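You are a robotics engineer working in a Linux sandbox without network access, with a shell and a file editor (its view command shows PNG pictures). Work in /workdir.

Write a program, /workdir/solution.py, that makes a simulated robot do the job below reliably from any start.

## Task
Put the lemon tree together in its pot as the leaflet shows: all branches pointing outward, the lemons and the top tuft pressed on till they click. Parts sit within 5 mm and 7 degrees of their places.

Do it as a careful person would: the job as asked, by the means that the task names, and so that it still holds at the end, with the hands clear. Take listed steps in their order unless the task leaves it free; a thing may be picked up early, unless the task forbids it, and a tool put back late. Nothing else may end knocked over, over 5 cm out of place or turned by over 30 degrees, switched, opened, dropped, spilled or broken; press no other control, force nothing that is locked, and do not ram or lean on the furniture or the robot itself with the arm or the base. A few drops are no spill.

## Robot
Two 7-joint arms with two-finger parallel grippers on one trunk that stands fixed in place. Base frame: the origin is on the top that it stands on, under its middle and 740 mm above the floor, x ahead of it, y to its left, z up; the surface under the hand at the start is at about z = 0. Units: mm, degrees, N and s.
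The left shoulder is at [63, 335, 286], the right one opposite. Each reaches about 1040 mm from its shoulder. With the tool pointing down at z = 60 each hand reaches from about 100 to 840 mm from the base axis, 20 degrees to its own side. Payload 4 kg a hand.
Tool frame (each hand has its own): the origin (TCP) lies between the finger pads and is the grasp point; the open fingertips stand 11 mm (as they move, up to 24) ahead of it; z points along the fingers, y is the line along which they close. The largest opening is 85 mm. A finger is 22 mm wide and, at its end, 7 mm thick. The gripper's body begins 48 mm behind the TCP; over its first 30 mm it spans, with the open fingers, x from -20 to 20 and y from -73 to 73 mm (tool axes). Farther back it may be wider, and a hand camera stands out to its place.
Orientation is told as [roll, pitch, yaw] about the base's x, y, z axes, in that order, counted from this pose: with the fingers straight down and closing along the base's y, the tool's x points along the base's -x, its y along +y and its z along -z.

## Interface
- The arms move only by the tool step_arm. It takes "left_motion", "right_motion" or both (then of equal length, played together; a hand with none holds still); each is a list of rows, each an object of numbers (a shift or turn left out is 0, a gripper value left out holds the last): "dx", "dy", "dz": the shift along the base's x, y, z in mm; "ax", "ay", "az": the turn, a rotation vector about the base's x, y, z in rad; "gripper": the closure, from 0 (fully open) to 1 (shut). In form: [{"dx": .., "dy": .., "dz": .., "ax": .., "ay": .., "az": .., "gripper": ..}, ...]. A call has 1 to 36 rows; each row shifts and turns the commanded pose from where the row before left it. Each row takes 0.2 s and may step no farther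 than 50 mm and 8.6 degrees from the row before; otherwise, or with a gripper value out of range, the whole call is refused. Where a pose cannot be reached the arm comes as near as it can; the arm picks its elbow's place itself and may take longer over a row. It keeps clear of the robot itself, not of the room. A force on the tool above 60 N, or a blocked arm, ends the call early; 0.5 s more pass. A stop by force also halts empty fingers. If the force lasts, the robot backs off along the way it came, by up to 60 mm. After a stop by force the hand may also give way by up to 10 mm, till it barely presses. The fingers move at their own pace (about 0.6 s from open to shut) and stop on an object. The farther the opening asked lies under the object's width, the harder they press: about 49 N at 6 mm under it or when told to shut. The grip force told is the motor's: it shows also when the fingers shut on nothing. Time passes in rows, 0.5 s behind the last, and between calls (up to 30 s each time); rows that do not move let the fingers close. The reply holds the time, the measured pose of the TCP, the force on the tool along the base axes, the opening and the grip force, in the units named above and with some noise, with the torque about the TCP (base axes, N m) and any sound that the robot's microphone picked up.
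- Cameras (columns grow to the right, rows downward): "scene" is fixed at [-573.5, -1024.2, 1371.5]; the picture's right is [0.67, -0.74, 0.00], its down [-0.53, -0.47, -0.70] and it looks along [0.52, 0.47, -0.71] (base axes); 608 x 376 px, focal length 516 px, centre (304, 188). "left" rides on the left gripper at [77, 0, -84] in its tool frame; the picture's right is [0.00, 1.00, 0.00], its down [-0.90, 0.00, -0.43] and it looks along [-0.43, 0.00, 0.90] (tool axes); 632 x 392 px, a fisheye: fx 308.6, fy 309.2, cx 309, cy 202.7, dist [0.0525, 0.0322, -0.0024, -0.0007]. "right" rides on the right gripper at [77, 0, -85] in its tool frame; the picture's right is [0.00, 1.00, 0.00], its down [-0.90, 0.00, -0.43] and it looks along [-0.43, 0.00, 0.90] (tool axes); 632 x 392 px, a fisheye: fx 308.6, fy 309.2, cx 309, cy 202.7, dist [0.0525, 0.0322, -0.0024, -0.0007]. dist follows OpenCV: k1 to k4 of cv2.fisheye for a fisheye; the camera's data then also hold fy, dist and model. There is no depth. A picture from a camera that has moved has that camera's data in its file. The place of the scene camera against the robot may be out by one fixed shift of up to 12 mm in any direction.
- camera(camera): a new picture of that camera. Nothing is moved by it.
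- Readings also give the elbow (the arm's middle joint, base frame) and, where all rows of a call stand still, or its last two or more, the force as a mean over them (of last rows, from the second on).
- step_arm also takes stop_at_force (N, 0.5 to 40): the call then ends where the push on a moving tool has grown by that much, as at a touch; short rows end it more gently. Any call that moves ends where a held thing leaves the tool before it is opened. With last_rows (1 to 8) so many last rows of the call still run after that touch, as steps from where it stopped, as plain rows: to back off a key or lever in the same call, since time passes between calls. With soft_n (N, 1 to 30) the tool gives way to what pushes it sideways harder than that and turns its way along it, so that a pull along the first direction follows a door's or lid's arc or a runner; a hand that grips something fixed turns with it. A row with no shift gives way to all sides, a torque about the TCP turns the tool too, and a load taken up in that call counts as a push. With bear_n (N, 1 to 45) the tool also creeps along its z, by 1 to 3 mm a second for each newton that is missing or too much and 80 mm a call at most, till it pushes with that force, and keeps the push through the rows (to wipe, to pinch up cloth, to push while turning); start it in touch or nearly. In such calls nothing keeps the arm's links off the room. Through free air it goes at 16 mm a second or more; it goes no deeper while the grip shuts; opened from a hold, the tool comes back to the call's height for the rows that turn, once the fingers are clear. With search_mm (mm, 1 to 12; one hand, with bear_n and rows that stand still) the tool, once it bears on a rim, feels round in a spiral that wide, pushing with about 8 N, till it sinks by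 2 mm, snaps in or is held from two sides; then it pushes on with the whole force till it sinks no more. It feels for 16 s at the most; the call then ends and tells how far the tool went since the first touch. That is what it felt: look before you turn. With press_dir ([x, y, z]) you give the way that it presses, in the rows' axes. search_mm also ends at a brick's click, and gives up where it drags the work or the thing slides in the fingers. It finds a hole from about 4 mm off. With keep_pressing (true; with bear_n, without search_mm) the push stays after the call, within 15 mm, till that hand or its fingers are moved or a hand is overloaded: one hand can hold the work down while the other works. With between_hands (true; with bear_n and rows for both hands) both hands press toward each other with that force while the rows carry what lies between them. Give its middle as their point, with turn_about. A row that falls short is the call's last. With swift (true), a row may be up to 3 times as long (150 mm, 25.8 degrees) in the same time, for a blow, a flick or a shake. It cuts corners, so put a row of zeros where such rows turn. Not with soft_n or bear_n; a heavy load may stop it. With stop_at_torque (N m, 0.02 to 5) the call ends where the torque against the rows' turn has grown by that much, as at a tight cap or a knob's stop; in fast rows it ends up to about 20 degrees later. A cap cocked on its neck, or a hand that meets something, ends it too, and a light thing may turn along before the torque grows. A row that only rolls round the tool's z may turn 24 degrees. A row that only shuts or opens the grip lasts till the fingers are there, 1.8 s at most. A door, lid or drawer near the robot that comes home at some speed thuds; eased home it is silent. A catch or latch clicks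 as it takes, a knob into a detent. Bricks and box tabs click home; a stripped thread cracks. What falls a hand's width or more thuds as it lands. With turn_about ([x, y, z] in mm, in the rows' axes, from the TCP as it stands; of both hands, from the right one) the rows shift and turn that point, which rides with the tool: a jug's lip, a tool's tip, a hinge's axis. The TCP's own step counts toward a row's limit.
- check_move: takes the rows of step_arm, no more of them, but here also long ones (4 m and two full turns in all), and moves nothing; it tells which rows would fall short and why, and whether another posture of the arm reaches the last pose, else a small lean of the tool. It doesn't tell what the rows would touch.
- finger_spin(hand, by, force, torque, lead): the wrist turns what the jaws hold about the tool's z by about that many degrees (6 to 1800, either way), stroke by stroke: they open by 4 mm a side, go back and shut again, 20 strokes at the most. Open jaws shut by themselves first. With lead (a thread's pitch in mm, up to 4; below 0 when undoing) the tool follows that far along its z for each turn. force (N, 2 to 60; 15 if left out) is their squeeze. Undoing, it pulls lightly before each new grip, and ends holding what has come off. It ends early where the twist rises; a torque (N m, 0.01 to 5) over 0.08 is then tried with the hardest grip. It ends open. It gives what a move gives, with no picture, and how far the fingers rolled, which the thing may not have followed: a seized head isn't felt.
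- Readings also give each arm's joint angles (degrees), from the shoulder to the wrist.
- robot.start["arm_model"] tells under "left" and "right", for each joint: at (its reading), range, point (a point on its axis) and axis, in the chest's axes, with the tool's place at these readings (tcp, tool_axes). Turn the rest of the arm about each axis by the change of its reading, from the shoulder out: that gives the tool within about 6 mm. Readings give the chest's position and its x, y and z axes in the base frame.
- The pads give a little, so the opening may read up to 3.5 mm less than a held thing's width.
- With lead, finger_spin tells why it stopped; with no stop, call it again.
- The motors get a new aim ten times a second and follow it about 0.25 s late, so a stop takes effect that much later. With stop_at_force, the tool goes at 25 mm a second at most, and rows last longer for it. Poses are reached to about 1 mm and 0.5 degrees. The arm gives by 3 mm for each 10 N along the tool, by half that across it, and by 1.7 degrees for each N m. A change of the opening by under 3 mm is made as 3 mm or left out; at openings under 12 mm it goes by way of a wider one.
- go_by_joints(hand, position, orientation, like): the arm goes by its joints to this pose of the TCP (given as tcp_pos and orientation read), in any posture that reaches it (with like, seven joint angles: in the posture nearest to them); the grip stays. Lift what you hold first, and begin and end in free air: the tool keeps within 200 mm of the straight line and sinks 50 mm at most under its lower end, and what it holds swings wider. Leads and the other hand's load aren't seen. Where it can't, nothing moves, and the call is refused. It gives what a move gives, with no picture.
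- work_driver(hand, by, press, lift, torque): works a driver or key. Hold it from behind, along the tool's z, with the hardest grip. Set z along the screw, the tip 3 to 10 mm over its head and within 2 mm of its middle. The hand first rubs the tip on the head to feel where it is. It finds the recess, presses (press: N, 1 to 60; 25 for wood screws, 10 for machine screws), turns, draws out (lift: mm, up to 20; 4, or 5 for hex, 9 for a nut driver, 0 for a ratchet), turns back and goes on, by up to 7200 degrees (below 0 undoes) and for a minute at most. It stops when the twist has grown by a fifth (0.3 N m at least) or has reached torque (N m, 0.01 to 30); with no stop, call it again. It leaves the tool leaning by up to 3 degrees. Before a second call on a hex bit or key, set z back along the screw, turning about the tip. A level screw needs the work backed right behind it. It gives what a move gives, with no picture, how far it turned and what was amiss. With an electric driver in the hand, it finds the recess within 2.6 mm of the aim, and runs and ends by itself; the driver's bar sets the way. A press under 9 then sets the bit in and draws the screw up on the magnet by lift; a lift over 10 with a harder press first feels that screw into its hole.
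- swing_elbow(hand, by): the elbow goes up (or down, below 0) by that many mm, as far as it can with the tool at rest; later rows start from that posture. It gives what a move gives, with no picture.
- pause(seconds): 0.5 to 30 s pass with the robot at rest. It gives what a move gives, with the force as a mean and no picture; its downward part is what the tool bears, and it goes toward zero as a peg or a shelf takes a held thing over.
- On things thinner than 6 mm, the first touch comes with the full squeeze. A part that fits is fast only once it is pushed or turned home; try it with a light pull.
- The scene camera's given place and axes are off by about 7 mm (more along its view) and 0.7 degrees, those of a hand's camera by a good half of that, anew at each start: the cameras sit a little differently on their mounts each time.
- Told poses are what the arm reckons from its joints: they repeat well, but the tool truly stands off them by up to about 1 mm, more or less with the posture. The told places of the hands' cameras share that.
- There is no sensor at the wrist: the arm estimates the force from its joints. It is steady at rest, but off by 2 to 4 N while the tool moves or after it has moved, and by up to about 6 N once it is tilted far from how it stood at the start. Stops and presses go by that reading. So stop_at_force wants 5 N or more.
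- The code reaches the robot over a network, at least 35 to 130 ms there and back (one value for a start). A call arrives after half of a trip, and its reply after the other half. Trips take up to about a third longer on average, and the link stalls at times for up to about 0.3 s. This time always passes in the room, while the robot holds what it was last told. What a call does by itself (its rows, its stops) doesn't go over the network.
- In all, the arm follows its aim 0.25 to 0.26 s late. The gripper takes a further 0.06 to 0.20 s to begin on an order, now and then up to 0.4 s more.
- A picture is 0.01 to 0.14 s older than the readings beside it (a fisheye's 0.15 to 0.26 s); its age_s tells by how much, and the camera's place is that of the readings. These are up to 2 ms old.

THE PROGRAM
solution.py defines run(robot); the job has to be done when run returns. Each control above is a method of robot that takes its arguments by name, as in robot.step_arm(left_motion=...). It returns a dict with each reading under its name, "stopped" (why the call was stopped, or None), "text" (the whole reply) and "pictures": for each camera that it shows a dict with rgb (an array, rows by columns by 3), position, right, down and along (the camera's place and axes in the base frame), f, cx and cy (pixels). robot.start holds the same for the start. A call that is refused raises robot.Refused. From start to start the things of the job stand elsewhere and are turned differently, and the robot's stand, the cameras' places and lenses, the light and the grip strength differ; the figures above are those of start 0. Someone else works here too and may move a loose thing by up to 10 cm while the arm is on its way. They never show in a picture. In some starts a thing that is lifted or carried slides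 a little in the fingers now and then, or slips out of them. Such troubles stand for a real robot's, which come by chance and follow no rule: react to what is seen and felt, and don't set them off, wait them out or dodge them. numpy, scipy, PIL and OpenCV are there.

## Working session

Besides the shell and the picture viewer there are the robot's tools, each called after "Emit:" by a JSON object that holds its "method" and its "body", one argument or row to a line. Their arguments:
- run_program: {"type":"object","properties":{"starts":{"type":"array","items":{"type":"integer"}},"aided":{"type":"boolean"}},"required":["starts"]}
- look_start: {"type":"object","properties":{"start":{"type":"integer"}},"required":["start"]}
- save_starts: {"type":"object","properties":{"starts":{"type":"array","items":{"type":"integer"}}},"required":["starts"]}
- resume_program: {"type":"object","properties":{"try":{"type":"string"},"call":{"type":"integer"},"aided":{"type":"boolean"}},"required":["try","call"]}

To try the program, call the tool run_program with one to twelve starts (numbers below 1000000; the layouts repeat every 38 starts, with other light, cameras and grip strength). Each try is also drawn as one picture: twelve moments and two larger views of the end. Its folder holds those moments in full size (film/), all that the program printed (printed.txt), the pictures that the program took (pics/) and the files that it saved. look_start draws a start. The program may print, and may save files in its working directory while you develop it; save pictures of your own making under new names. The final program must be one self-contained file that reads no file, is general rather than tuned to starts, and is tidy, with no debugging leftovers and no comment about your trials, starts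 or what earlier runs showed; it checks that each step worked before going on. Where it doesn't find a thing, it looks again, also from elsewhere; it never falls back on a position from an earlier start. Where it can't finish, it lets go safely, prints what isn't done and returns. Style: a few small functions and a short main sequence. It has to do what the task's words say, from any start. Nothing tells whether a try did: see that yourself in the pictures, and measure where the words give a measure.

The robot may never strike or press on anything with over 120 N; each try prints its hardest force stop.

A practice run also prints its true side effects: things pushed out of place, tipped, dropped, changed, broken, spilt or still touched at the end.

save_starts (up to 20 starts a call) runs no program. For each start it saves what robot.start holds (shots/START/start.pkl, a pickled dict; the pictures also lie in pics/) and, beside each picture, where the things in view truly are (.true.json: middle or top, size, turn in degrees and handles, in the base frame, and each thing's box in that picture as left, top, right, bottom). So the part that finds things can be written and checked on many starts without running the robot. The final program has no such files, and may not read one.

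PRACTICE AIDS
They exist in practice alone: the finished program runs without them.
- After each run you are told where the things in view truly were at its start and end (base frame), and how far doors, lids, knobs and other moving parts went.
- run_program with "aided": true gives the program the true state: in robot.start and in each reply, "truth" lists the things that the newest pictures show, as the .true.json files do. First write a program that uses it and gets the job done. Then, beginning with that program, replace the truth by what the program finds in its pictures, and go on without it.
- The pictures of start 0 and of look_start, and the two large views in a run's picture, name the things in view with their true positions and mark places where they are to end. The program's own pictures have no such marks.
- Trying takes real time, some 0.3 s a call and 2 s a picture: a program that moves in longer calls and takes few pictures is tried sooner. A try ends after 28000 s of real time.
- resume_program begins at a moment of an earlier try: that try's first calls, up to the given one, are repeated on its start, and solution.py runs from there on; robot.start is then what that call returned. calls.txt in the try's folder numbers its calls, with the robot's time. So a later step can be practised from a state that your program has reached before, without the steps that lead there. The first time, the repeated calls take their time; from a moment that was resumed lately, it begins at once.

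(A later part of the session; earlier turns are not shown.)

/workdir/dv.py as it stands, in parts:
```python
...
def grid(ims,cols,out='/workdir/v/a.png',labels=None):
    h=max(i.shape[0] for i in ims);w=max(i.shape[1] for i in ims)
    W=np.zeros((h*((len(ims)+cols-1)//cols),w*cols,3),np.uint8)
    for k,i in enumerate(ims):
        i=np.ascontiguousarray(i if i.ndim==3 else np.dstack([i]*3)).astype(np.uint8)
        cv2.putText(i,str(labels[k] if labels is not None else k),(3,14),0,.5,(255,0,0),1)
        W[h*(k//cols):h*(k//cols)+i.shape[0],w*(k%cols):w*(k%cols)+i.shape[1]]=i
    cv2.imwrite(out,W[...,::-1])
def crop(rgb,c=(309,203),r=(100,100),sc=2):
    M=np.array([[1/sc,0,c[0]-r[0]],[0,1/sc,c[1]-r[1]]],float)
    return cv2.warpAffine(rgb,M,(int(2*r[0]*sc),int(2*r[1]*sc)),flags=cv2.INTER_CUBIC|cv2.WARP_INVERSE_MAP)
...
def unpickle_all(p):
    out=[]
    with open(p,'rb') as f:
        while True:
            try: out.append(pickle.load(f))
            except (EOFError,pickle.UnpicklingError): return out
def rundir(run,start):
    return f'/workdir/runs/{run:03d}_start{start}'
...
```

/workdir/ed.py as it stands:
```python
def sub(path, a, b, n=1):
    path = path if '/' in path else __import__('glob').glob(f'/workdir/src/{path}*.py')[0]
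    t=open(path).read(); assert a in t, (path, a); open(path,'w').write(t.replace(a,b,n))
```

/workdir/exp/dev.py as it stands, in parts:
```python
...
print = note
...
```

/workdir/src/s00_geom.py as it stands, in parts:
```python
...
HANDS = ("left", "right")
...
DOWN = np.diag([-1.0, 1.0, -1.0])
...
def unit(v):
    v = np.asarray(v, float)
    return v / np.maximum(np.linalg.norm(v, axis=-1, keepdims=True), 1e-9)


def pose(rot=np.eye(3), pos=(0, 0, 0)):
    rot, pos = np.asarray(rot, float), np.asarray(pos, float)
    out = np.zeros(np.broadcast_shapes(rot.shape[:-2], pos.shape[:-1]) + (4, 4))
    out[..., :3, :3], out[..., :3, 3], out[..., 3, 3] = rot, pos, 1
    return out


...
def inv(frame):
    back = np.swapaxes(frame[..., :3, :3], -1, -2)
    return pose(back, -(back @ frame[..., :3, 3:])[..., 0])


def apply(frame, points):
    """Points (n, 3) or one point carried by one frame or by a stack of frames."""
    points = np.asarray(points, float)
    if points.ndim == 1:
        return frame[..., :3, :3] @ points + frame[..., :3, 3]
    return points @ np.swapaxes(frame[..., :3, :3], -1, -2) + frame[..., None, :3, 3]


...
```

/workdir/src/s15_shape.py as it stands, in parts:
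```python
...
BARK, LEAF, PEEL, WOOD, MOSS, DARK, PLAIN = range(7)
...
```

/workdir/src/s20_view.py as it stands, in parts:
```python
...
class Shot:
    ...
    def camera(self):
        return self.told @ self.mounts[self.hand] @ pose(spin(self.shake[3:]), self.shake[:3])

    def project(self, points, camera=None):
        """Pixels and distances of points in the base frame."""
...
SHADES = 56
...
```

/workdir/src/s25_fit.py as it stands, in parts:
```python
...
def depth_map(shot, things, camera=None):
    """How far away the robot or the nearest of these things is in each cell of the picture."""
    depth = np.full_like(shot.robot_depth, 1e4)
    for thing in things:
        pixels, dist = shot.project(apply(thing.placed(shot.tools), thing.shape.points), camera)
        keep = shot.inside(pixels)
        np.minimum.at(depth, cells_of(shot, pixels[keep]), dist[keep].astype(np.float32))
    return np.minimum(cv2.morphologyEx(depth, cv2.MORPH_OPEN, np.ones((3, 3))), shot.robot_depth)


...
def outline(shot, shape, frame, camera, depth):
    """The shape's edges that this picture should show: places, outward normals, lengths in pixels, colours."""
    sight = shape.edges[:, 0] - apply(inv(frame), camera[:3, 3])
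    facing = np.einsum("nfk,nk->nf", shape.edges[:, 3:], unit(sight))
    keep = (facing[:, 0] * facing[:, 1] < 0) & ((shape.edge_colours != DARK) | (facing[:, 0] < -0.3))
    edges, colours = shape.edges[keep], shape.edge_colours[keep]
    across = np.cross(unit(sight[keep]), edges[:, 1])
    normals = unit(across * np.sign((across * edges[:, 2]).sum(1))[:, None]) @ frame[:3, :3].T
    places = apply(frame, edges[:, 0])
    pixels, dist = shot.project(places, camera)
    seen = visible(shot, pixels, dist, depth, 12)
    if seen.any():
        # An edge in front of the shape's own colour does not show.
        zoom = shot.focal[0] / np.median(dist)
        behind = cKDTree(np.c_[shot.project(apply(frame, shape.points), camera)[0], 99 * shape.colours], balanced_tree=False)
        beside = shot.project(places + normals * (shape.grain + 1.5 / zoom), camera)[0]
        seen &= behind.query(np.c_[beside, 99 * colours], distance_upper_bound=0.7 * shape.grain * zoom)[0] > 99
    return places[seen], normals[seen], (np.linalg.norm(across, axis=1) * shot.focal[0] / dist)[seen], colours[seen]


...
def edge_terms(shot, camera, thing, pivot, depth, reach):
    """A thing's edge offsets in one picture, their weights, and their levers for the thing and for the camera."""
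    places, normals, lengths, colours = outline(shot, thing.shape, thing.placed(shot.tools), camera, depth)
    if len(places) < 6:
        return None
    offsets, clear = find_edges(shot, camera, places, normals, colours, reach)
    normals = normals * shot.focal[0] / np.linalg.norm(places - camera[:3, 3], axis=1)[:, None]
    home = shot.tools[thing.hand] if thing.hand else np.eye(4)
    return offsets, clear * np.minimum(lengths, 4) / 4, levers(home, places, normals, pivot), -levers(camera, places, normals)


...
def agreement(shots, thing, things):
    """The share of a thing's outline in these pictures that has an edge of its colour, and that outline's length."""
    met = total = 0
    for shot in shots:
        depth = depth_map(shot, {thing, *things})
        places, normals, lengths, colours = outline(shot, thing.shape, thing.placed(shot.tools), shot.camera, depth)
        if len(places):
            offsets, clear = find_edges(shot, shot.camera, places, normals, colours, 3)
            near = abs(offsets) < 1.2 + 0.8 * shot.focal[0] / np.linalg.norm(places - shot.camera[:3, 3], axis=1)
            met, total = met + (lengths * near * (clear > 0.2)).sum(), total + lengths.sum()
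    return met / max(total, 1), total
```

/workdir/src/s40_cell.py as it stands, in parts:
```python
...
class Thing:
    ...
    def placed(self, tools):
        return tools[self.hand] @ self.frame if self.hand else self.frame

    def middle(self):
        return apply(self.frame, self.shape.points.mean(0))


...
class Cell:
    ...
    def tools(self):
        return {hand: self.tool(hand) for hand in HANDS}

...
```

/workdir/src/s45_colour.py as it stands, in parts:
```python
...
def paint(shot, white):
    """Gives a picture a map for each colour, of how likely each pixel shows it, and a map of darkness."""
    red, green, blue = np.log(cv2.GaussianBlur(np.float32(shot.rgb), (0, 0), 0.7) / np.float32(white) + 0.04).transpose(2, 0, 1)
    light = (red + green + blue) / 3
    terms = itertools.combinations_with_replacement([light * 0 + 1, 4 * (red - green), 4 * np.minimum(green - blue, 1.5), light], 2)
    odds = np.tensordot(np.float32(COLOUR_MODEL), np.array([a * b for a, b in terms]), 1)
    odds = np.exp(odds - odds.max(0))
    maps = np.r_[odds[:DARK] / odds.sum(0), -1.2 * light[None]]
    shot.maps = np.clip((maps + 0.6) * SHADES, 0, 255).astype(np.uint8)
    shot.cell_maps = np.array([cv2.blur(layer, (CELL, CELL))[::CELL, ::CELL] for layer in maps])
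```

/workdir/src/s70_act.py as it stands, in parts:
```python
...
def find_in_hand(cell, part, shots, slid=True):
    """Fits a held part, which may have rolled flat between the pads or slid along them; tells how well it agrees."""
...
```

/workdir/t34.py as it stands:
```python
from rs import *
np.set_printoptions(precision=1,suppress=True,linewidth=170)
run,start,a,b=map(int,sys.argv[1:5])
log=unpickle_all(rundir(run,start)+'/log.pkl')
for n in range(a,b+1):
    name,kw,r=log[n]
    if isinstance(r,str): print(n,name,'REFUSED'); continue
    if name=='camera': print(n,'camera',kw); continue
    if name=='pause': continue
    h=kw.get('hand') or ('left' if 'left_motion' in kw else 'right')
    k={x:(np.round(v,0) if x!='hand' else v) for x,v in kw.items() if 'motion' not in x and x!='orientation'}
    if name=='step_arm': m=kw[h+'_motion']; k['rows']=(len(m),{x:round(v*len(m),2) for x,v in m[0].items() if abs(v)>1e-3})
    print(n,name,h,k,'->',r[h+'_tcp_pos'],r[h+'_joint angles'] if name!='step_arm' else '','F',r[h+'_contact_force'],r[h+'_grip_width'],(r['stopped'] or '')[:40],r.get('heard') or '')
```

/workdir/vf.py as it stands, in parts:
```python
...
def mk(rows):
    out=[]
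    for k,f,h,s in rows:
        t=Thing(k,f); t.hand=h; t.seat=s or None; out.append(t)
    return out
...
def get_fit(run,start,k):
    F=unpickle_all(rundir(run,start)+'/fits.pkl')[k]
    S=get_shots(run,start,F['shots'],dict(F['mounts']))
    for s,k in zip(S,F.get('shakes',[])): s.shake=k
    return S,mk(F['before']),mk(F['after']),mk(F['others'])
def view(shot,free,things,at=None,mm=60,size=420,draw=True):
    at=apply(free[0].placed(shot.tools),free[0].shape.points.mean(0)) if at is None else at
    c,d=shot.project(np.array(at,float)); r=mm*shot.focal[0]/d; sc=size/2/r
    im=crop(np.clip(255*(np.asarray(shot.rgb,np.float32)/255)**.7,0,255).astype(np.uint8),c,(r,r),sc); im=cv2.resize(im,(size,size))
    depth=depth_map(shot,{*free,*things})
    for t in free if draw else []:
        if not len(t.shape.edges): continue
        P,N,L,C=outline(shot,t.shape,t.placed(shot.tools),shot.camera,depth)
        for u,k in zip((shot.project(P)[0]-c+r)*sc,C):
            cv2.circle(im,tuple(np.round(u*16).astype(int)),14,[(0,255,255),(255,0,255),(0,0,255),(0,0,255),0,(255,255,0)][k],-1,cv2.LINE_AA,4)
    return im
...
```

View /workdir/v/a.png

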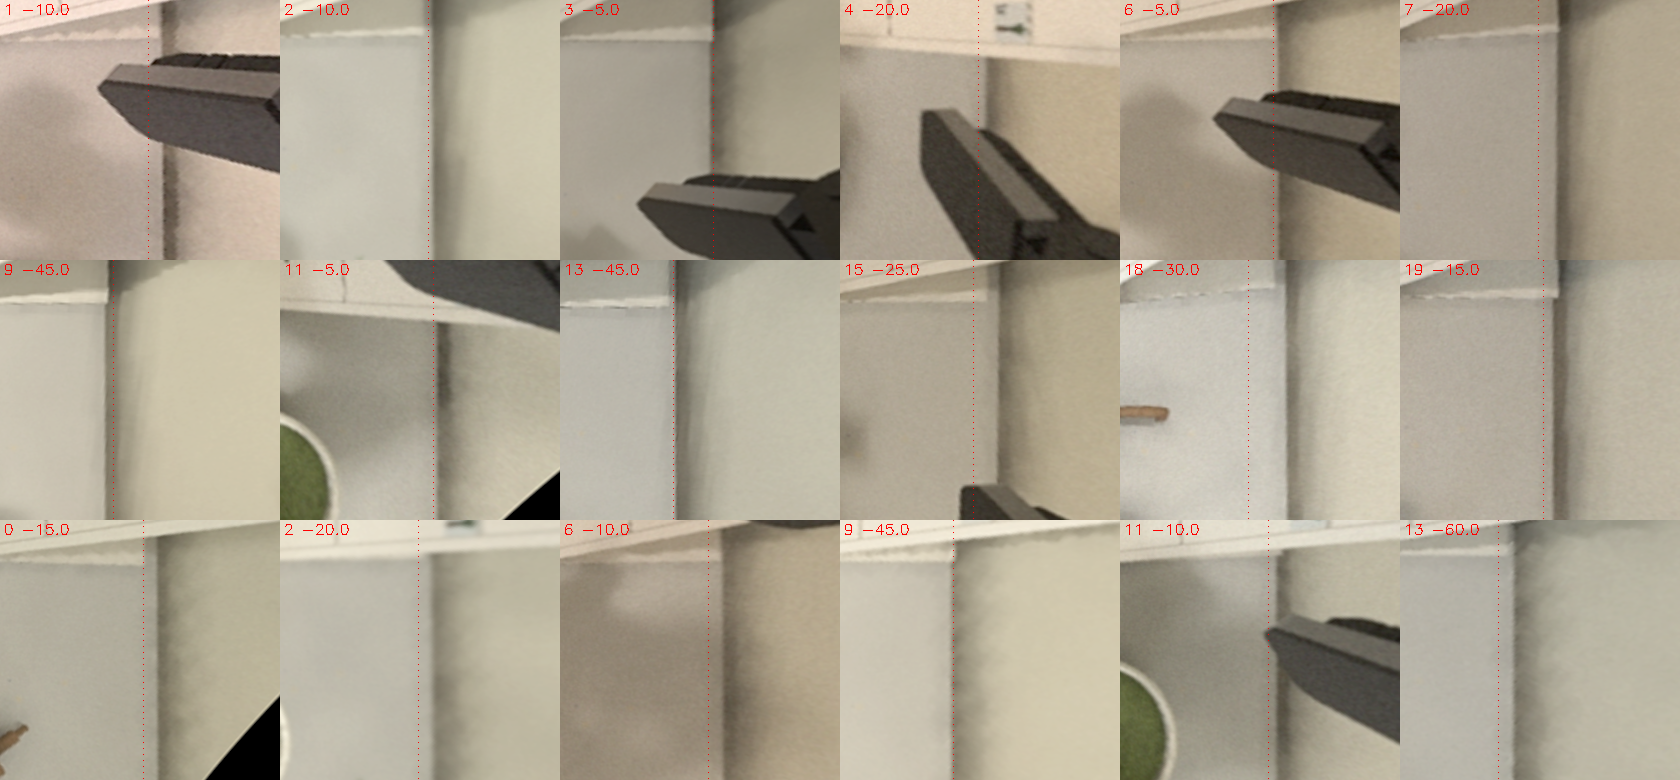

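```bash
cd /workdir; export OMP_NUM_THREADS=1 OPENBLAS_NUM_THREADS=1; python3 t34.py 11 13 908 921 | cut -c1-210; echo; awk '/^\[(4[3-9][0-9]) /' runs/011_start9/notes.txt | cut -c1-200;  python3 t34.py 11 9 460 482 | cut -c1-220; echo; awk '/^\[(57[0-9]|58[0-9]) /' runs/011_start2/notes.txt | cut -c1-200;  python3 t34.py 11 2 572 582 | cut -c1-220
```

```text
908 step_arm left {'rows': (2, {'dx': -10.49, 'dy': -27.21, 'dz': -20.69, 'ay': -0.02, 'az': 0.08})} -> [459.6, -16.5, 413.1]  F [1.6, 1.9, 2.4] 25.5  
909 step_arm left {'stop_at_force': np.int64(10), 'rows': (6, {'dx': -4.33, 'dy': -24.95, 'dz': -16.07})} -> [454.9, -42.1, 397.7]  F [0.9, 1.1, 2.2] 25.5  
910 step_arm left {'rows': (1, {'gripper': 1.0})} -> [455.2, -42.0, 397.5]  F [1.3, 0.9, 2.7] 10.7  
911 step_arm right {'rows': (1, {'gripper': 0.74})} -> [458.4, -88.7, 346.3]  F [0.0, 0.3, -7.6] 22.0  
912 step_arm right {'stop_at_force': np.int64(10), 'rows': (6, {'dx': -0.97, 'dy': -26.55, 'dz': -13.94})} -> [457.4, -115.2, 332.1]  F [-0.2, 0.6, -8.1] 22.0  
913 step_arm right {'rows': (3, {'dx': -0.79, 'dy': -22.17, 'dz': -11.35})} -> [456.9, -137.2, 320.4]  F [0.8, 0.6, -8.3] 22.0  
915 camera {'camera': 'left'}
917 camera {'camera': 'right'}
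918 go_by_joints REFUSED
919 go_by_joints left {'hand': 'left', 'position': array([493., 107., 509.]), 'like': array([-24.,   7., -28.,  83., -44.,  74.,  21.])} -> [493.1, 106.6, 509.0] [-20.8, 7.2, -23.9, 82.6, -44.7, 74.4, 21.3] F [
920 go_by_joints left {'hand': 'left', 'position': array([501., 212., 559.]), 'like': array([-61.,  -7., -53.,  77., -29.,  73.,  87.])} -> [501.3, 211.5, 559.6] [-55.2, -6.2, -49.6, 77.0, -26.9, 72.7, 84.7] F 
921 go_by_joints left {'hand': 'left', 'position': array([357., 349., 311.]), 'like': array([-67.,  14., -72., 101.,   8.,  81., 127.])} -> [357.7, 349.2, 310.8] [-66.5, 13.8, -70.8, 100.5, 7.8, 80.7, 127.2] F 

[431 t=732 r=829 c=147]   fit66 follow_tree lemon 4.0mm 1.8d ag=1.00/0.87
[431 t=732 r=830 c=147]   fit67 in hand 0.9mm 16.2d ag=0.89 0.89/0.90
[431 t=732 r=830 c=147]   fit68 relate lemon 1.0mm 2.4d ag=0.76/0.91 branch 4.0mm 1.5d ag=0.99/0.77
[439 t=741 r=842 c=148]   fit69 relate lemon 3.7mm 7.0d ag=0.93/0.77/0.91 branch 0.8mm 0.1d ag=0.76/0.80/0.77
[444 t=745 r=847 c=149]   fit70 relate lemon 1.7mm 3.2d ag=0.92/0.92/0.80 branch 0.7mm 0.0d ag=0.77/0.81/0.88
[449 t=749 r=853 c=149]   fit71 relate lemon 0.8mm 1.9d ag=0.87/0.95/0.78 branch 0.1mm 0.0d ag=0.89/0.81/0.84
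[454 t=753 r=859 c=150]  aimed off [ 0.2  0.1 23.3] tilt 0.2 F [-2.2 -1.   1.4] w 43.5 truth d=[ 1.1 -1.5 -0.6] tilt 10/2
[461 t=759 r=870 c=150]   fit72 relate lemon 0.6mm 1.7d ag=0.93/0.77 branch 1.0mm 4.4d ag=0.80/0.83
[461 t=759 r=870 c=150]  lowered off [-2.9  1.2  4.9] tilt 4.7 F [-1.4 -0.8  6.7] w 43.5 truth d=[ 1.  -1.6 -1. ] tilt 9/2
[478 t=779 r=904 c=150]  pressed True peak 35 off [-5.6  0.   1.5] tilt 4.4 F [-1.1 -1.6 -1.6] w 43.5 truth d=[ 0.2 -2.1  8.2] tilt 3/2
[486 t=786 r=912 c=150]   fit73 follow_tree lemon 2.9mm 3.1d ag=0.91/0.84
[486 t=786 r=912 c=150]   fit74 relate lemon 0.5mm 1.3d ag=0.98/1.00 branch 1.1mm 0.9d ag=0.79/0.77
[486 t=786 r=912 c=150]  sits True [-0.5 -0.3 -0.8] 1.3d truth d=[ 0.7 -0.8 -1.1] tilt 3/5
[486 t=786 r=912 c=150] == fetch lemon
[493 t=800 r=925 c=154]   fit75 measure lemon 0.4mm 1.7d ag=1.00/0.95
[493 t=800 r=925 c=154]  inspected lemon [337. 403.  59.] truth d=[ 0.7 -1.4 -0.2] tilt 0/0
[497 t=806 r=930 c=155]   fit76 measure lemon 0.5mm 0.6d ag=1.00/0.96/0.98
461 camera {'camera': 'right'}
462 step_arm right {'rows': (2, {'dx': -0.56, 'dy': 0.74, 'dz': -3.0, 'ax': -0.01, 'ay': -0.01})} -> [327.5, 240.1, 211.5]  F [-1.7, -1.9, 8.6] 43.5  
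463 step_arm right {'rows': (2, {'dx': -0.55, 'dy': 0.73, 'dz': -3.02, 'ax': -0.01, 'ay': -0.01})} -> [327.2, 241.2, 210.5]  F [-2.5, -3.2, 11.0] 43.5  
464 step_arm right {'rows': (2, {'dx': -0.54, 'dy': 0.72, 'dz': -3.03, 'ax': -0.01, 'ay': -0.01})} -> [326.0, 242.3, 209.0]  F [-3.9, -3.3, 13.8] 43.5  
465 step_arm right {'rows': (2, {'dx': -0.53, 'dy': 0.7, 'dz': -3.05, 'ax': -0.01, 'ay': -0.01})} -> [325.6, 243.3, 208.0]  F [-3.4, -4.3, 17.5] 43.5  
466 step_arm right {'rows': (2, {'dx': -0.52, 'dy': 0.69, 'dz': -3.06, 'ax': -0.01, 'ay': -0.01})} -> [324.8, 244.3, 207.2]  F [-3.5, -4.4, 20.0] 43.5  
467 step_arm right {'rows': (2, {'dx': -0.51, 'dy': 0.69, 'dz': -3.08, 'ax': -0.01, 'ay': -0.01})} -> [323.5, 244.6, 205.7]  F [-3.6, -4.2, 21.1] 43.5  
468 step_arm right {'rows': (2, {'dx': -0.5, 'dy': 0.67, 'dz': -3.09, 'ax': -0.01, 'ay': -0.01})} -> [322.7, 245.8, 204.3]  F [-4.5, -5.0, 23.8] 43.5  
469 step_arm right {'rows': (2, {'dx': -0.49, 'dy': 0.66, 'dz': -3.11, 'ax': -0.01, 'ay': -0.01})} -> [321.8, 246.9, 203.1]  F [-4.7, -5.4, 25.9] 43.5  
470 step_arm right {'rows': (2, {'dx': -0.48, 'dy': 0.65, 'dz': -3.13, 'ax': -0.01, 'ay': -0.01})} -> [321.6, 247.7, 201.8]  F [-4.1, -4.2, 28.4] 43.5  
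471 step_arm right {'rows': (2, {'dx': -0.47, 'dy': 0.64, 'dz': -3.14, 'ax': -0.01, 'ay': -0.01})} -> [321.3, 249.4, 200.9]  F [-4.4, -3.4, 31.4] 43.5  
472 step_arm right {'rows': (2, {'dx': -0.46, 'dy': 0.63, 'dz': -3.15, 'ax': -0.01, 'ay': -0.01})} -> [321.0, 250.9, 199.9]  F [-3.7, -3.5, 33.2] 43.5  
473 step_arm right {'rows': (2, {'dx': -0.46, 'dy': 0.62, 'dz': -3.17, 'ax': -0.01, 'ay': -0.01})} -> [320.5, 252.4, 197.8]  F [-4.6, -1.6, 34.4] 43.2  
474 step_arm right {'rows': (2, {'dx': -0.44, 'dy': 0.6, 'dz': -3.19, 'ax': -0.01, 'ay': -0.01})} -> [319.4, 253.7, 195.5]  F [-5.3, -0.3, 34.4] 43.2  
475 step_arm right {'rows': (2, {'dx': -0.42, 'dy': 0.58, 'dz': -3.21, 'ax': -0.01, 'ay': -0.01})} -> [319.0, 254.0, 192.6]  F [-6.8, -0.7, 35.3] 43.2  
476 step_arm right {'rows': (2, {'dx': -0.4, 'dy': 0.55, 'dz': -3.22, 'ax': -0.01, 'ay': -0.01})} -> [318.3, 255.0, 189.8]  F [-6.9, -1.0, 36.1] 43.2  
477 step_arm right {'rows': (2, {'dx': -0.37, 'dy': 0.53, 'dz': -3.23, 'ax': -0.01, 'ay': -0.01})} -> [319.2, 255.7, 185.3]  F [-5.0, 2.6, 33.5] 44.2  snap
478 step_arm right {'rows': (11, {'dx': 8.85, 'dy': -11.76, 'dz': 50.33, 'ax': 0.15, 'ay': 0.13})} -> [330.4, 236.7, 209.6]  F [-1.1, -1.6, -1.6] 43.5  
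479 step_arm right {'rows': (1, {})} -> [330.3, 236.7, 209.7]  F [-0.9, -1.7, -1.5] 43.5  
480 step_arm right {'rows': (1, {'gripper': 0.3})} -> [330.7, 236.7, 209.9]  F [-0.2, -1.7, -0.6] 60.2  
481 step_arm right {'stop_at_force': np.int64(10), 'rows': (7, {'dx': 6.91, 'dy': -7.67, 'dz': 28.17})} -> [337.8, 228.8, 238.0]  F [-2.6, -1.7, -0.3] 60.2  
482 step_arm right {'rows': (4, {'dx': 5.56, 'dy': -6.17, 'dz': 38.54})} -> [343.1, 223.3, 276.0]  F [-0.4, -2.9, 0.1] 60.2  

[570 t=930 r=1058 c=174]   fit85 measure lemon 1.7mm 0.9d ag=1.00/1.00
[570 t=930 r=1058 c=174]  inspected lemon [338. 398.  59.] truth d=[ 1.8 -0.1 -0.1] tilt 0/0
[576 t=944 r=1069 c=175]   fit86 measure lemon 0.8mm 0.3d ag=1.00/0.97/1.00
[581 t=951 r=1073 c=175] Trying again, as the fingers did not get round the lemon.
[581 t=951 r=1073 c=175] == fetch lemon
572 go_by_joints left {'hand': 'left', 'position': array([281., 419., 440.]), 'like': array([-22., -10.,  -0.,  91.,  -0.,  99.,  82.])} -> [280.0, 418.5, 440.0] [-20.3, -10.1, 1.6, 91.1, 0.2, 99.0, 81.7] F [0.3, 2.1, 0.
573 go_by_joints right {'hand': 'right', 'position': array([367., 217., 214.]), 'like': array([ 50.,  54., -10.,  40.,  -8.,  91., 107.])} -> [365.8, 216.9, 214.2] [49.3, 54.3, -12.1, 40.5, -6.3, 90.7, 105.6] F [0.2, 0.4
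574 go_by_joints right {'hand': 'right', 'position': array([336., 389., 125.]), 'like': array([68., 64., -0., 34., -2., 67.,  8.])} -> [335.3, 388.9, 124.7] [68.1, 64.5, 0.1, 33.4, -2.4, 67.4, 8.4] F [-1.5, -3.0, 1.6] 59
576 camera {'camera': 'right'}
577 step_arm right {'rows': (1, {'dx': 0.77, 'dy': 0.32, 'dz': -29.82, 'ax': 0.0, 'ay': -0.0, 'az': 0.0})} -> [337.5, 390.3, 98.4]  F [-2.5, -0.1, 3.4] 59.1  
578 step_arm right {'stop_at_force': np.int64(10), 'rows': (7, {'dx': 0.95, 'dy': 6.17, 'dz': -31.8, 'ax': -0.01})} -> [336.7, 395.3, 63.7]  F [0.1, -1.0, 4.1] 59.1  
579 step_arm right {'rows': (1, {'gripper': 0.29})} -> [337.1, 395.1, 64.0]  F [0.1, -1.0, 4.2] 59.1  
580 step_arm right {'stop_at_force': np.int64(10), 'rows': (6, {'dx': -2.01, 'dy': -7.4, 'dz': 29.0})} -> [335.7, 387.7, 92.9]  F [0.5, -0.7, 0.9] 59.1  
581 step_arm right {'rows': (4, {'dx': -2.28, 'dy': -6.16, 'dz': 39.27})} -> [333.1, 381.7, 132.5]  F [-0.5, -1.0, 0.6] 59.1  
582 go_by_joints right {'hand': 'right', 'position': array([549., 415., 237.]), 'like': array([52., 63., -9., 28., -2., 48., 24.])} -> [549.0, 414.6, 236.7] [52.4, 63.4, -5.9, 27.9, -4.8, 48.3, 24.9] F [0.2, 1.4, 2.6] 59
```

```bash
cd /workdir; export OMP_NUM_THREADS=1 OPENBLAS_NUM_THREADS=1; cat > t40.py <<'E'
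"""in-hand drift by the truth: centre in the tool frame along each hold"""
from dv import *
from s40_cell import *
import sys
np.set_printoptions(precision=0,suppress=True,linewidth=200)
NAME={'long branch':'branch','blossom sprig':'sprig','imitation lemon':'lemon','leaf tuft':'tuft'}
run=int(sys.argv[1])
for start in map(int,sys.argv[2:]):
    log=unpickle_all(rundir(run,start)+'/log.pkl'); print('start',start); holds={h:[] for h in HANDS}
    def flush(h):
        H=holds[h]; holds[h]=[]
        if len(H)<3: return
        C=np.array([x[1] for x in H]); d=np.linalg.norm(np.diff(C,axis=0),axis=1); W=np.array([x[2] for x in H])
        J=[(H[i+1][0],log[H[i+1][0]][0][:4],(C[i+1]-C[i]),H[i+1][4]) for i in np.flatnonzero(d>2.6)]
        if J or np.ptp(W)>1.2: print('  ',h,H[0][3],H[0][0],'-',H[-1][0],'w %.1f..%.1f'%(W[0],W[-1]),J[:4])
    for n,(name,kw,r) in enumerate(log):
        if isinstance(r,str) or 'left_tcp_pos' not in r: continue
        for h in HANDS:
            if r[h+'_grasp_force']<15: flush(h); continue
            T=pose(Rotation.from_euler('xyz',r[h+'_orientation'],degrees=True).as_matrix()@DOWN,r[h+'_tcp_pos'])
            L=[(np.linalg.norm(apply(inv(T),np.array(t['centre'],float))-[0,0,10]),t) for t in r.get('truth') or [] if 'pot' not in t['name'] and 'board' not in t['name'] and (not holds[h] or t['name']==holds[h][0][3])]
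            if L and min(x[0] for x in L)<75:
                t=min(L,key=lambda x:x[0])[1]; holds[h].append((n,apply(inv(T),np.array(t['centre'],float)),r[h+'_grip_width'],t['name'],round(float(np.linalg.norm(r[h+'_contact_force'])))))
E
python3 t40.py 11 0 2 9 11 13 | cut -c1-260; grep -h "aimed" runs/011_start*/notes.txt | grep -E "w 4[34]" | awk '{print $NF}' | tr '\n' ' '
```

```text
start 0
start 2
   right blossom sprig 143 - 150 w 6.9..5.9 [(144, 'step', array([0., 1., 5.]), 2)]
start 9
   right imitation lemon 421 - 479 w 43.5..43.5 [(477, 'step', array([ 1.,  0., -3.]), 34)]
start 11
start 13
   right blossom sprig 887 - 910 w 6.4..7.5 []
   left blossom sprig 910 - 954 w 10.7..7.5 []
2/1 10/1 3/2 2/2 1/0 1/1 1/2 1/2 3/1 7/2 5/2 2/1 1/0 2/2 2/2 4/2 1/2 10/2 2/1 2/1 
```

```bash
cd /workdir; export OMP_NUM_THREADS=1 OPENBLAS_NUM_THREADS=1; grep -E "fit6[4-9]|fit7[01]" runs/011_start9/notes.txt | cut -c1-150; python3 vf.py 11 9 65 67 71 mm=48
```

```text
[418 t=711 r=806 c=145]   fit64 measure lemon 0.4mm 2.3d ag=1.00/0.98/1.00
[424 t=719 r=814 c=145]   fit65 in hand 0.7mm 3.0d ag=0.65 0.65
[431 t=732 r=829 c=147]   fit66 follow_tree lemon 4.0mm 1.8d ag=1.00/0.87
[431 t=732 r=830 c=147]   fit67 in hand 0.9mm 16.2d ag=0.89 0.89/0.90
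[431 t=732 r=830 c=147]   fit68 relate lemon 1.0mm 2.4d ag=0.76/0.91 branch 4.0mm 1.5d ag=0.99/0.77
[439 t=741 r=842 c=148]   fit69 relate lemon 3.7mm 7.0d ag=0.93/0.77/0.91 branch 0.8mm 0.1d ag=0.76/0.80/0.77
[444 t=745 r=847 c=149]   fit70 relate lemon 1.7mm 3.2d ag=0.92/0.92/0.80 branch 0.7mm 0.0d ag=0.77/0.81/0.88
[449 t=749 r=853 c=149]   fit71 relate lemon 0.8mm 1.9d ag=0.87/0.95/0.78 branch 0.1mm 0.0d ag=0.89/0.81/0.84
```

View /workdir/v/a.png

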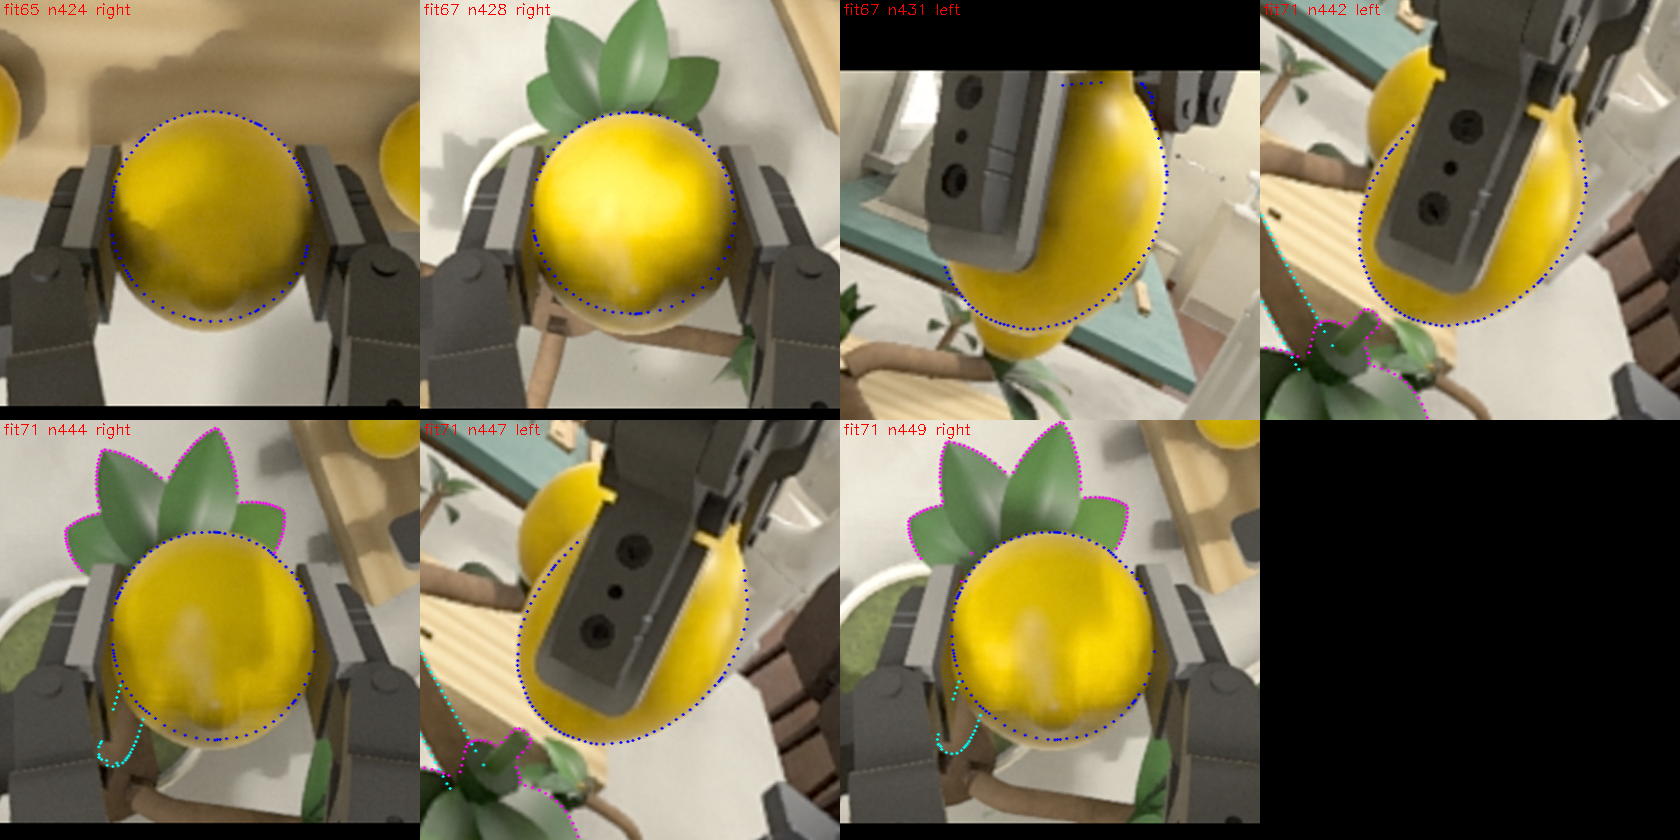

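```bash
cd /workdir; export OMP_NUM_THREADS=1 OPENBLAS_NUM_THREADS=1; cat > t41.py <<'E'
from vf import *
ims=[]
for start,k in ((9,67),(0,66),(13,56),(11,56),(2,66)):
    F=unpickle_all(rundir(11,start)+'/fits.pkl'); k=[i for i,f in enumerate(F) if f['caller']=='hand' and f['before'][0][0]=='lemon' and i>=k-2 and len(f['shots'])>1][0]
    S,b,a,o=get_fit(11,start,k); s=S[0]
    ims.append(crop(s.rgb,(309,250),(110,110),1.5))
    m=np.clip((s.maps[[PEEL,WOOD,BARK]].astype(float)/SHADES-.6)*255,0,255).astype(np.uint8).transpose(1,2,0).copy(); ims.append(crop(m,(309,250),(110,110),1.5))
grid(ims[::2]+ims[1::2],5)
E
python3 t41.py
```

```text
(no output)
```

View /workdir/v/a.png

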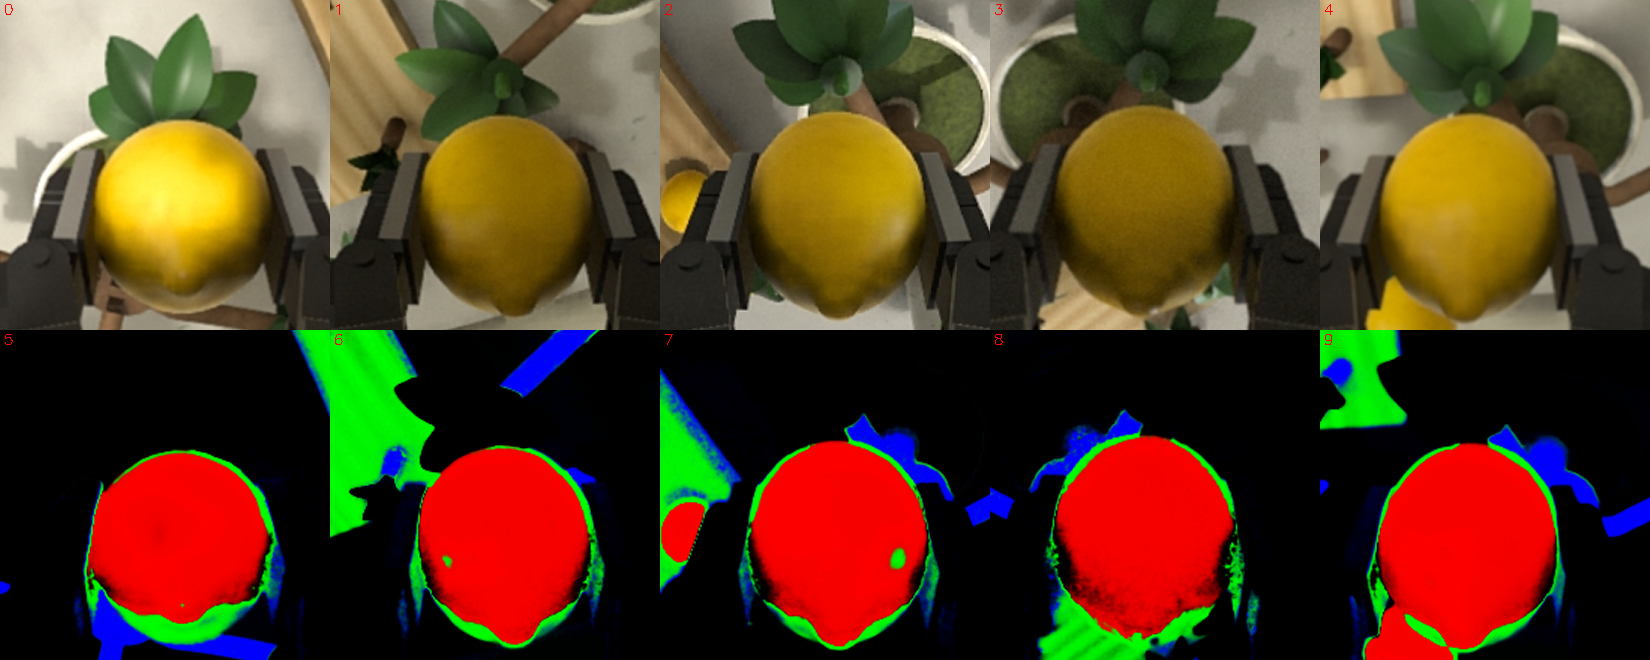

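```bash
cd /workdir; export OMP_NUM_THREADS=1 OPENBLAS_NUM_THREADS=1; cat ed.py; cat src/s00_geom.py; cat > e1.py <<'E'
from ed import sub
sub('s45','''    maps = np.r_[odds[:DARK] / odds.sum(0), -1.2 * light[None]]
''','''    maps = np.r_[odds[:DARK] / odds.sum(0), -1.2 * light[None]]
    # A lemon's shiny rim is as pale as wood.
    wide = np.ones((19, 19), np.uint8)
    maps[PEEL] += cv2.morphologyEx(maps[WOOD], cv2.MORPH_TOPHAT, wide) * cv2.dilate(maps[PEEL], wide)
''')
sub('s40','''    def middle(self):''','''    def shown(self, tools):
        """Its frame as it looks: a sprig is soft, and is squeezed by a quarter between the pads."""
        if self.hand and self.kind == "sprig":
            return tools[self.hand] @ np.diag([1, 0.75, 1, 1]) @ self.frame
        return self.placed(tools)

    def middle(self):''')
sub('s25','pixels, dist = shot.project(apply(thing.placed(shot.tools), thing.shape.points), camera)','pixels, dist = shot.project(apply(thing.shown(shot.tools), thing.shape.points), camera)')
sub('s25','''    sight = shape.edges[:, 0] - apply(inv(frame), camera[:3, 3])
''','''    back = np.linalg.inv(frame)
    sight = shape.edges[:, 0] - apply(back, camera[:3, 3])
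''')
sub('s25','normals = unit(across * np.sign((across * edges[:, 2]).sum(1))[:, None]) @ frame[:3, :3].T','normals = unit((across * np.sign((across * edges[:, 2]).sum(1))[:, None]) @ back[:3, :3])')
sub('s25','outline(shot, thing.shape, thing.placed(shot.tools), camera, depth)','outline(shot, thing.shape, thing.shown(shot.tools), camera, depth)')
sub('s25','outline(shot, thing.shape, thing.placed(shot.tools), shot.camera, depth)','outline(shot, thing.shape, thing.shown(shot.tools), shot.camera, depth)')
sub('./vf.py','t.shape,t.placed(shot.tools)','t.shape,t.shown(shot.tools)')
E
python3 e1.py
cat > t42.py <<'E'
"""redo a logged in-hand fit of lemons with the present code; compare with the truth"""
from vf import *
import s70_act as A
class C: pass
for start in (0,9,13,11,2):
    F=unpickle_all(rundir(11,start)+'/fits.pkl'); out=[]
    for k,f in enumerate(F):
        if f['caller']=='hand' and f['before'][0][0]=='lemon' and len(f['shots'])>1 and F[k-2]['caller']=='hand':
            S,b,a,o=get_fit(11,start,k); p=mk(F[k-2]['before'])[0]; F0=p.frame; c=C(); c.things=o+[p]
            for s in S: s.shake=np.zeros(6)
            g=A.find_in_hand(c,p,S); T=p.placed(S[-1].tools); ax=lambda A,B:np.degrees(np.arccos(min(1,A[:3,2]@B[:3,2])))
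            out.append(f'{k}: old {ax(a[0].frame,F0):.1f} new {ax(p.frame,F0):.1f} d {(apply(p.frame,29*Z)-apply(F0,29*Z)).round(1)} ag {g:.2f}')
    print(start,*out,sep=' | ')
E
python3 t42.py
```

```text
def sub(path, a, b, n=1):
    path = path if '/' in path else __import__('glob').glob(f'/workdir/src/{path}*.py')[0]
    t=open(path).read(); assert a in t, (path, a); open(path,'w').write(t.replace(a,b,n))
import collections
import contextlib
import functools
import itertools

import cv2
import numpy as np
from scipy import ndimage
from scipy.sparse import csgraph
from scipy.spatial import cKDTree
from scipy.spatial.transform import Rotation

HANDS = ("left", "right")
X, Y, Z = np.eye(3)
DOWN = np.diag([-1.0, 1.0, -1.0])


class Setback(Exception):
    """A step did not work; it may be tried again."""


class NoWay(Setback):
    """An arm cannot get to a posture."""


# ---------------------------------------------------------------- poses (4 x 4, mm)

def unit(v):
    v = np.asarray(v, float)
    return v / np.maximum(np.linalg.norm(v, axis=-1, keepdims=True), 1e-9)


def pose(rot=np.eye(3), pos=(0, 0, 0)):
    rot, pos = np.asarray(rot, float), np.asarray(pos, float)
    out = np.zeros(np.broadcast_shapes(rot.shape[:-2], pos.shape[:-1]) + (4, 4))
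    out[..., :3, :3], out[..., :3, 3], out[..., 3, 3] = rot, pos, 1
    return out


def spin(vec):
    """Rotation matrices of rotation vectors."""
    vec = np.asarray(vec, float)
    return Rotation.from_rotvec(vec.reshape(-1, 3)).as_matrix().reshape(vec.shape[:-1] + (3, 3))


def turn(axis, degrees):
    return pose(spin(np.radians(degrees)[..., None] * unit(axis)))


def shift(vec):
    return pose(pos=vec)


def inv(frame):
    back = np.swapaxes(frame[..., :3, :3], -1, -2)
    return pose(back, -(back @ frame[..., :3, 3:])[..., 0])


def apply(frame, points):
    """Points (n, 3) or one point carried by one frame or by a stack of frames."""
    points = np.asarray(points, float)
    if points.ndim == 1:
        return frame[..., :3, :3] @ points + frame[..., :3, 3]
    return points @ np.swapaxes(frame[..., :3, :3], -1, -2) + frame[..., None, :3, 3]


def rotvec(rot):
    return Rotation.from_matrix(rot.reshape(-1, 3, 3)).as_rotvec().reshape(rot.shape[:-2] + (3,))


def gap(a, b):
    """The shift and the rotation vector, both in base axes, that lead from pose a to pose b."""
    return b[..., :3, 3] - a[..., :3, 3], rotvec(b[..., :3, :3] @ np.swapaxes(a[..., :3, :3], -1, -2))


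def apart(a, b):
    """How far two poses differ, in mm and degrees."""
    step, twist = gap(a, b)
    return np.linalg.norm(step, axis=-1), np.degrees(np.linalg.norm(twist, axis=-1))


def between(a, b, shares):
    step, twist = gap(a, b)
    shares = np.asarray(shares, float)[..., None]
    return pose(spin(shares * twist) @ a[:3, :3], a[:3, 3] + shares * step)


def frame_from(z, y, pos=(0, 0, 0)):
    """The frame with this z axis and a y axis as near to y as may be."""
    z = unit(z)
    x = unit(np.cross(y, z))
    return pose(np.stack(np.broadcast_arrays(x, np.cross(z, x), z), -1), pos)


def wrap(angle, period=2 * np.pi):
    return (angle + period / 2) % period - period / 2
0 | 56: old 2.3 new 3.0 d [ 0.3  0.7 -0.4] ag 0.95 | 66: old 9.7 new 1.6 d [ 0.6  1.5 -1.1] ag 0.82 | 85: old 1.5 new 9.5 d [-0.1  0.9  0.4] ag 0.78 | 95: old 1.9 new 1.5 d [ 0.2  0.3 -0.3] ag 0.81
9 | 57: old 0.2 new 1.9 d [ 0.3  1.2 -0.6] ag 0.93 | 67: old 19.1 new 1.8 d [0.9 0.2 0.1] ag 0.85 | 79: old 0.8 new 1.6 d [-0.5 -0.2  0.4] ag 0.83 | 89: old 4.7 new 6.2 d [ 1.2  0.  -0.4] ag 0.87
13 | 56: old 7.2 new 1.1 d [ 1.7 -0.4  0.1] ag 0.91 | 66: old 1.6 new 1.5 d [-0.1  1.1  0.5] ag 0.89 | 77: old 0.2 new 0.5 d [-0.1  0.9 -0. ] ag 0.89 | 87: old 1.6 new 1.5 d [-0.9  0.2  0.3] ag 0.92
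11 | 56: old 0.4 new 3.2 d [-0.1  0.4 -0.7] ag 0.88 | 66: old 2.4 new 2.9 d [-0.3 -0.5 -0.6] ag 0.92 | 76: old 1.2 new 1.7 d [-0.2 -0.3 -0.5] ag 0.90 | 86: old 3.5 new 3.4 d [-0.   0.7 -1.4] ag 0.90
2 | 59: old 2.0 new 2.1 d [ 2.6  0.2 -1.3] ag 0.98 | 69: old 0.7 new 1.1 d [ 0.8 -0.7  0.3] ag 0.81 | 79: old 3.9 new 2.4 d [ 0.6 -0.8 -1.3] ag 0.94 | 91: old 2.5 new 4.5 d [-1.   1.   0.4] ag 0.95
```

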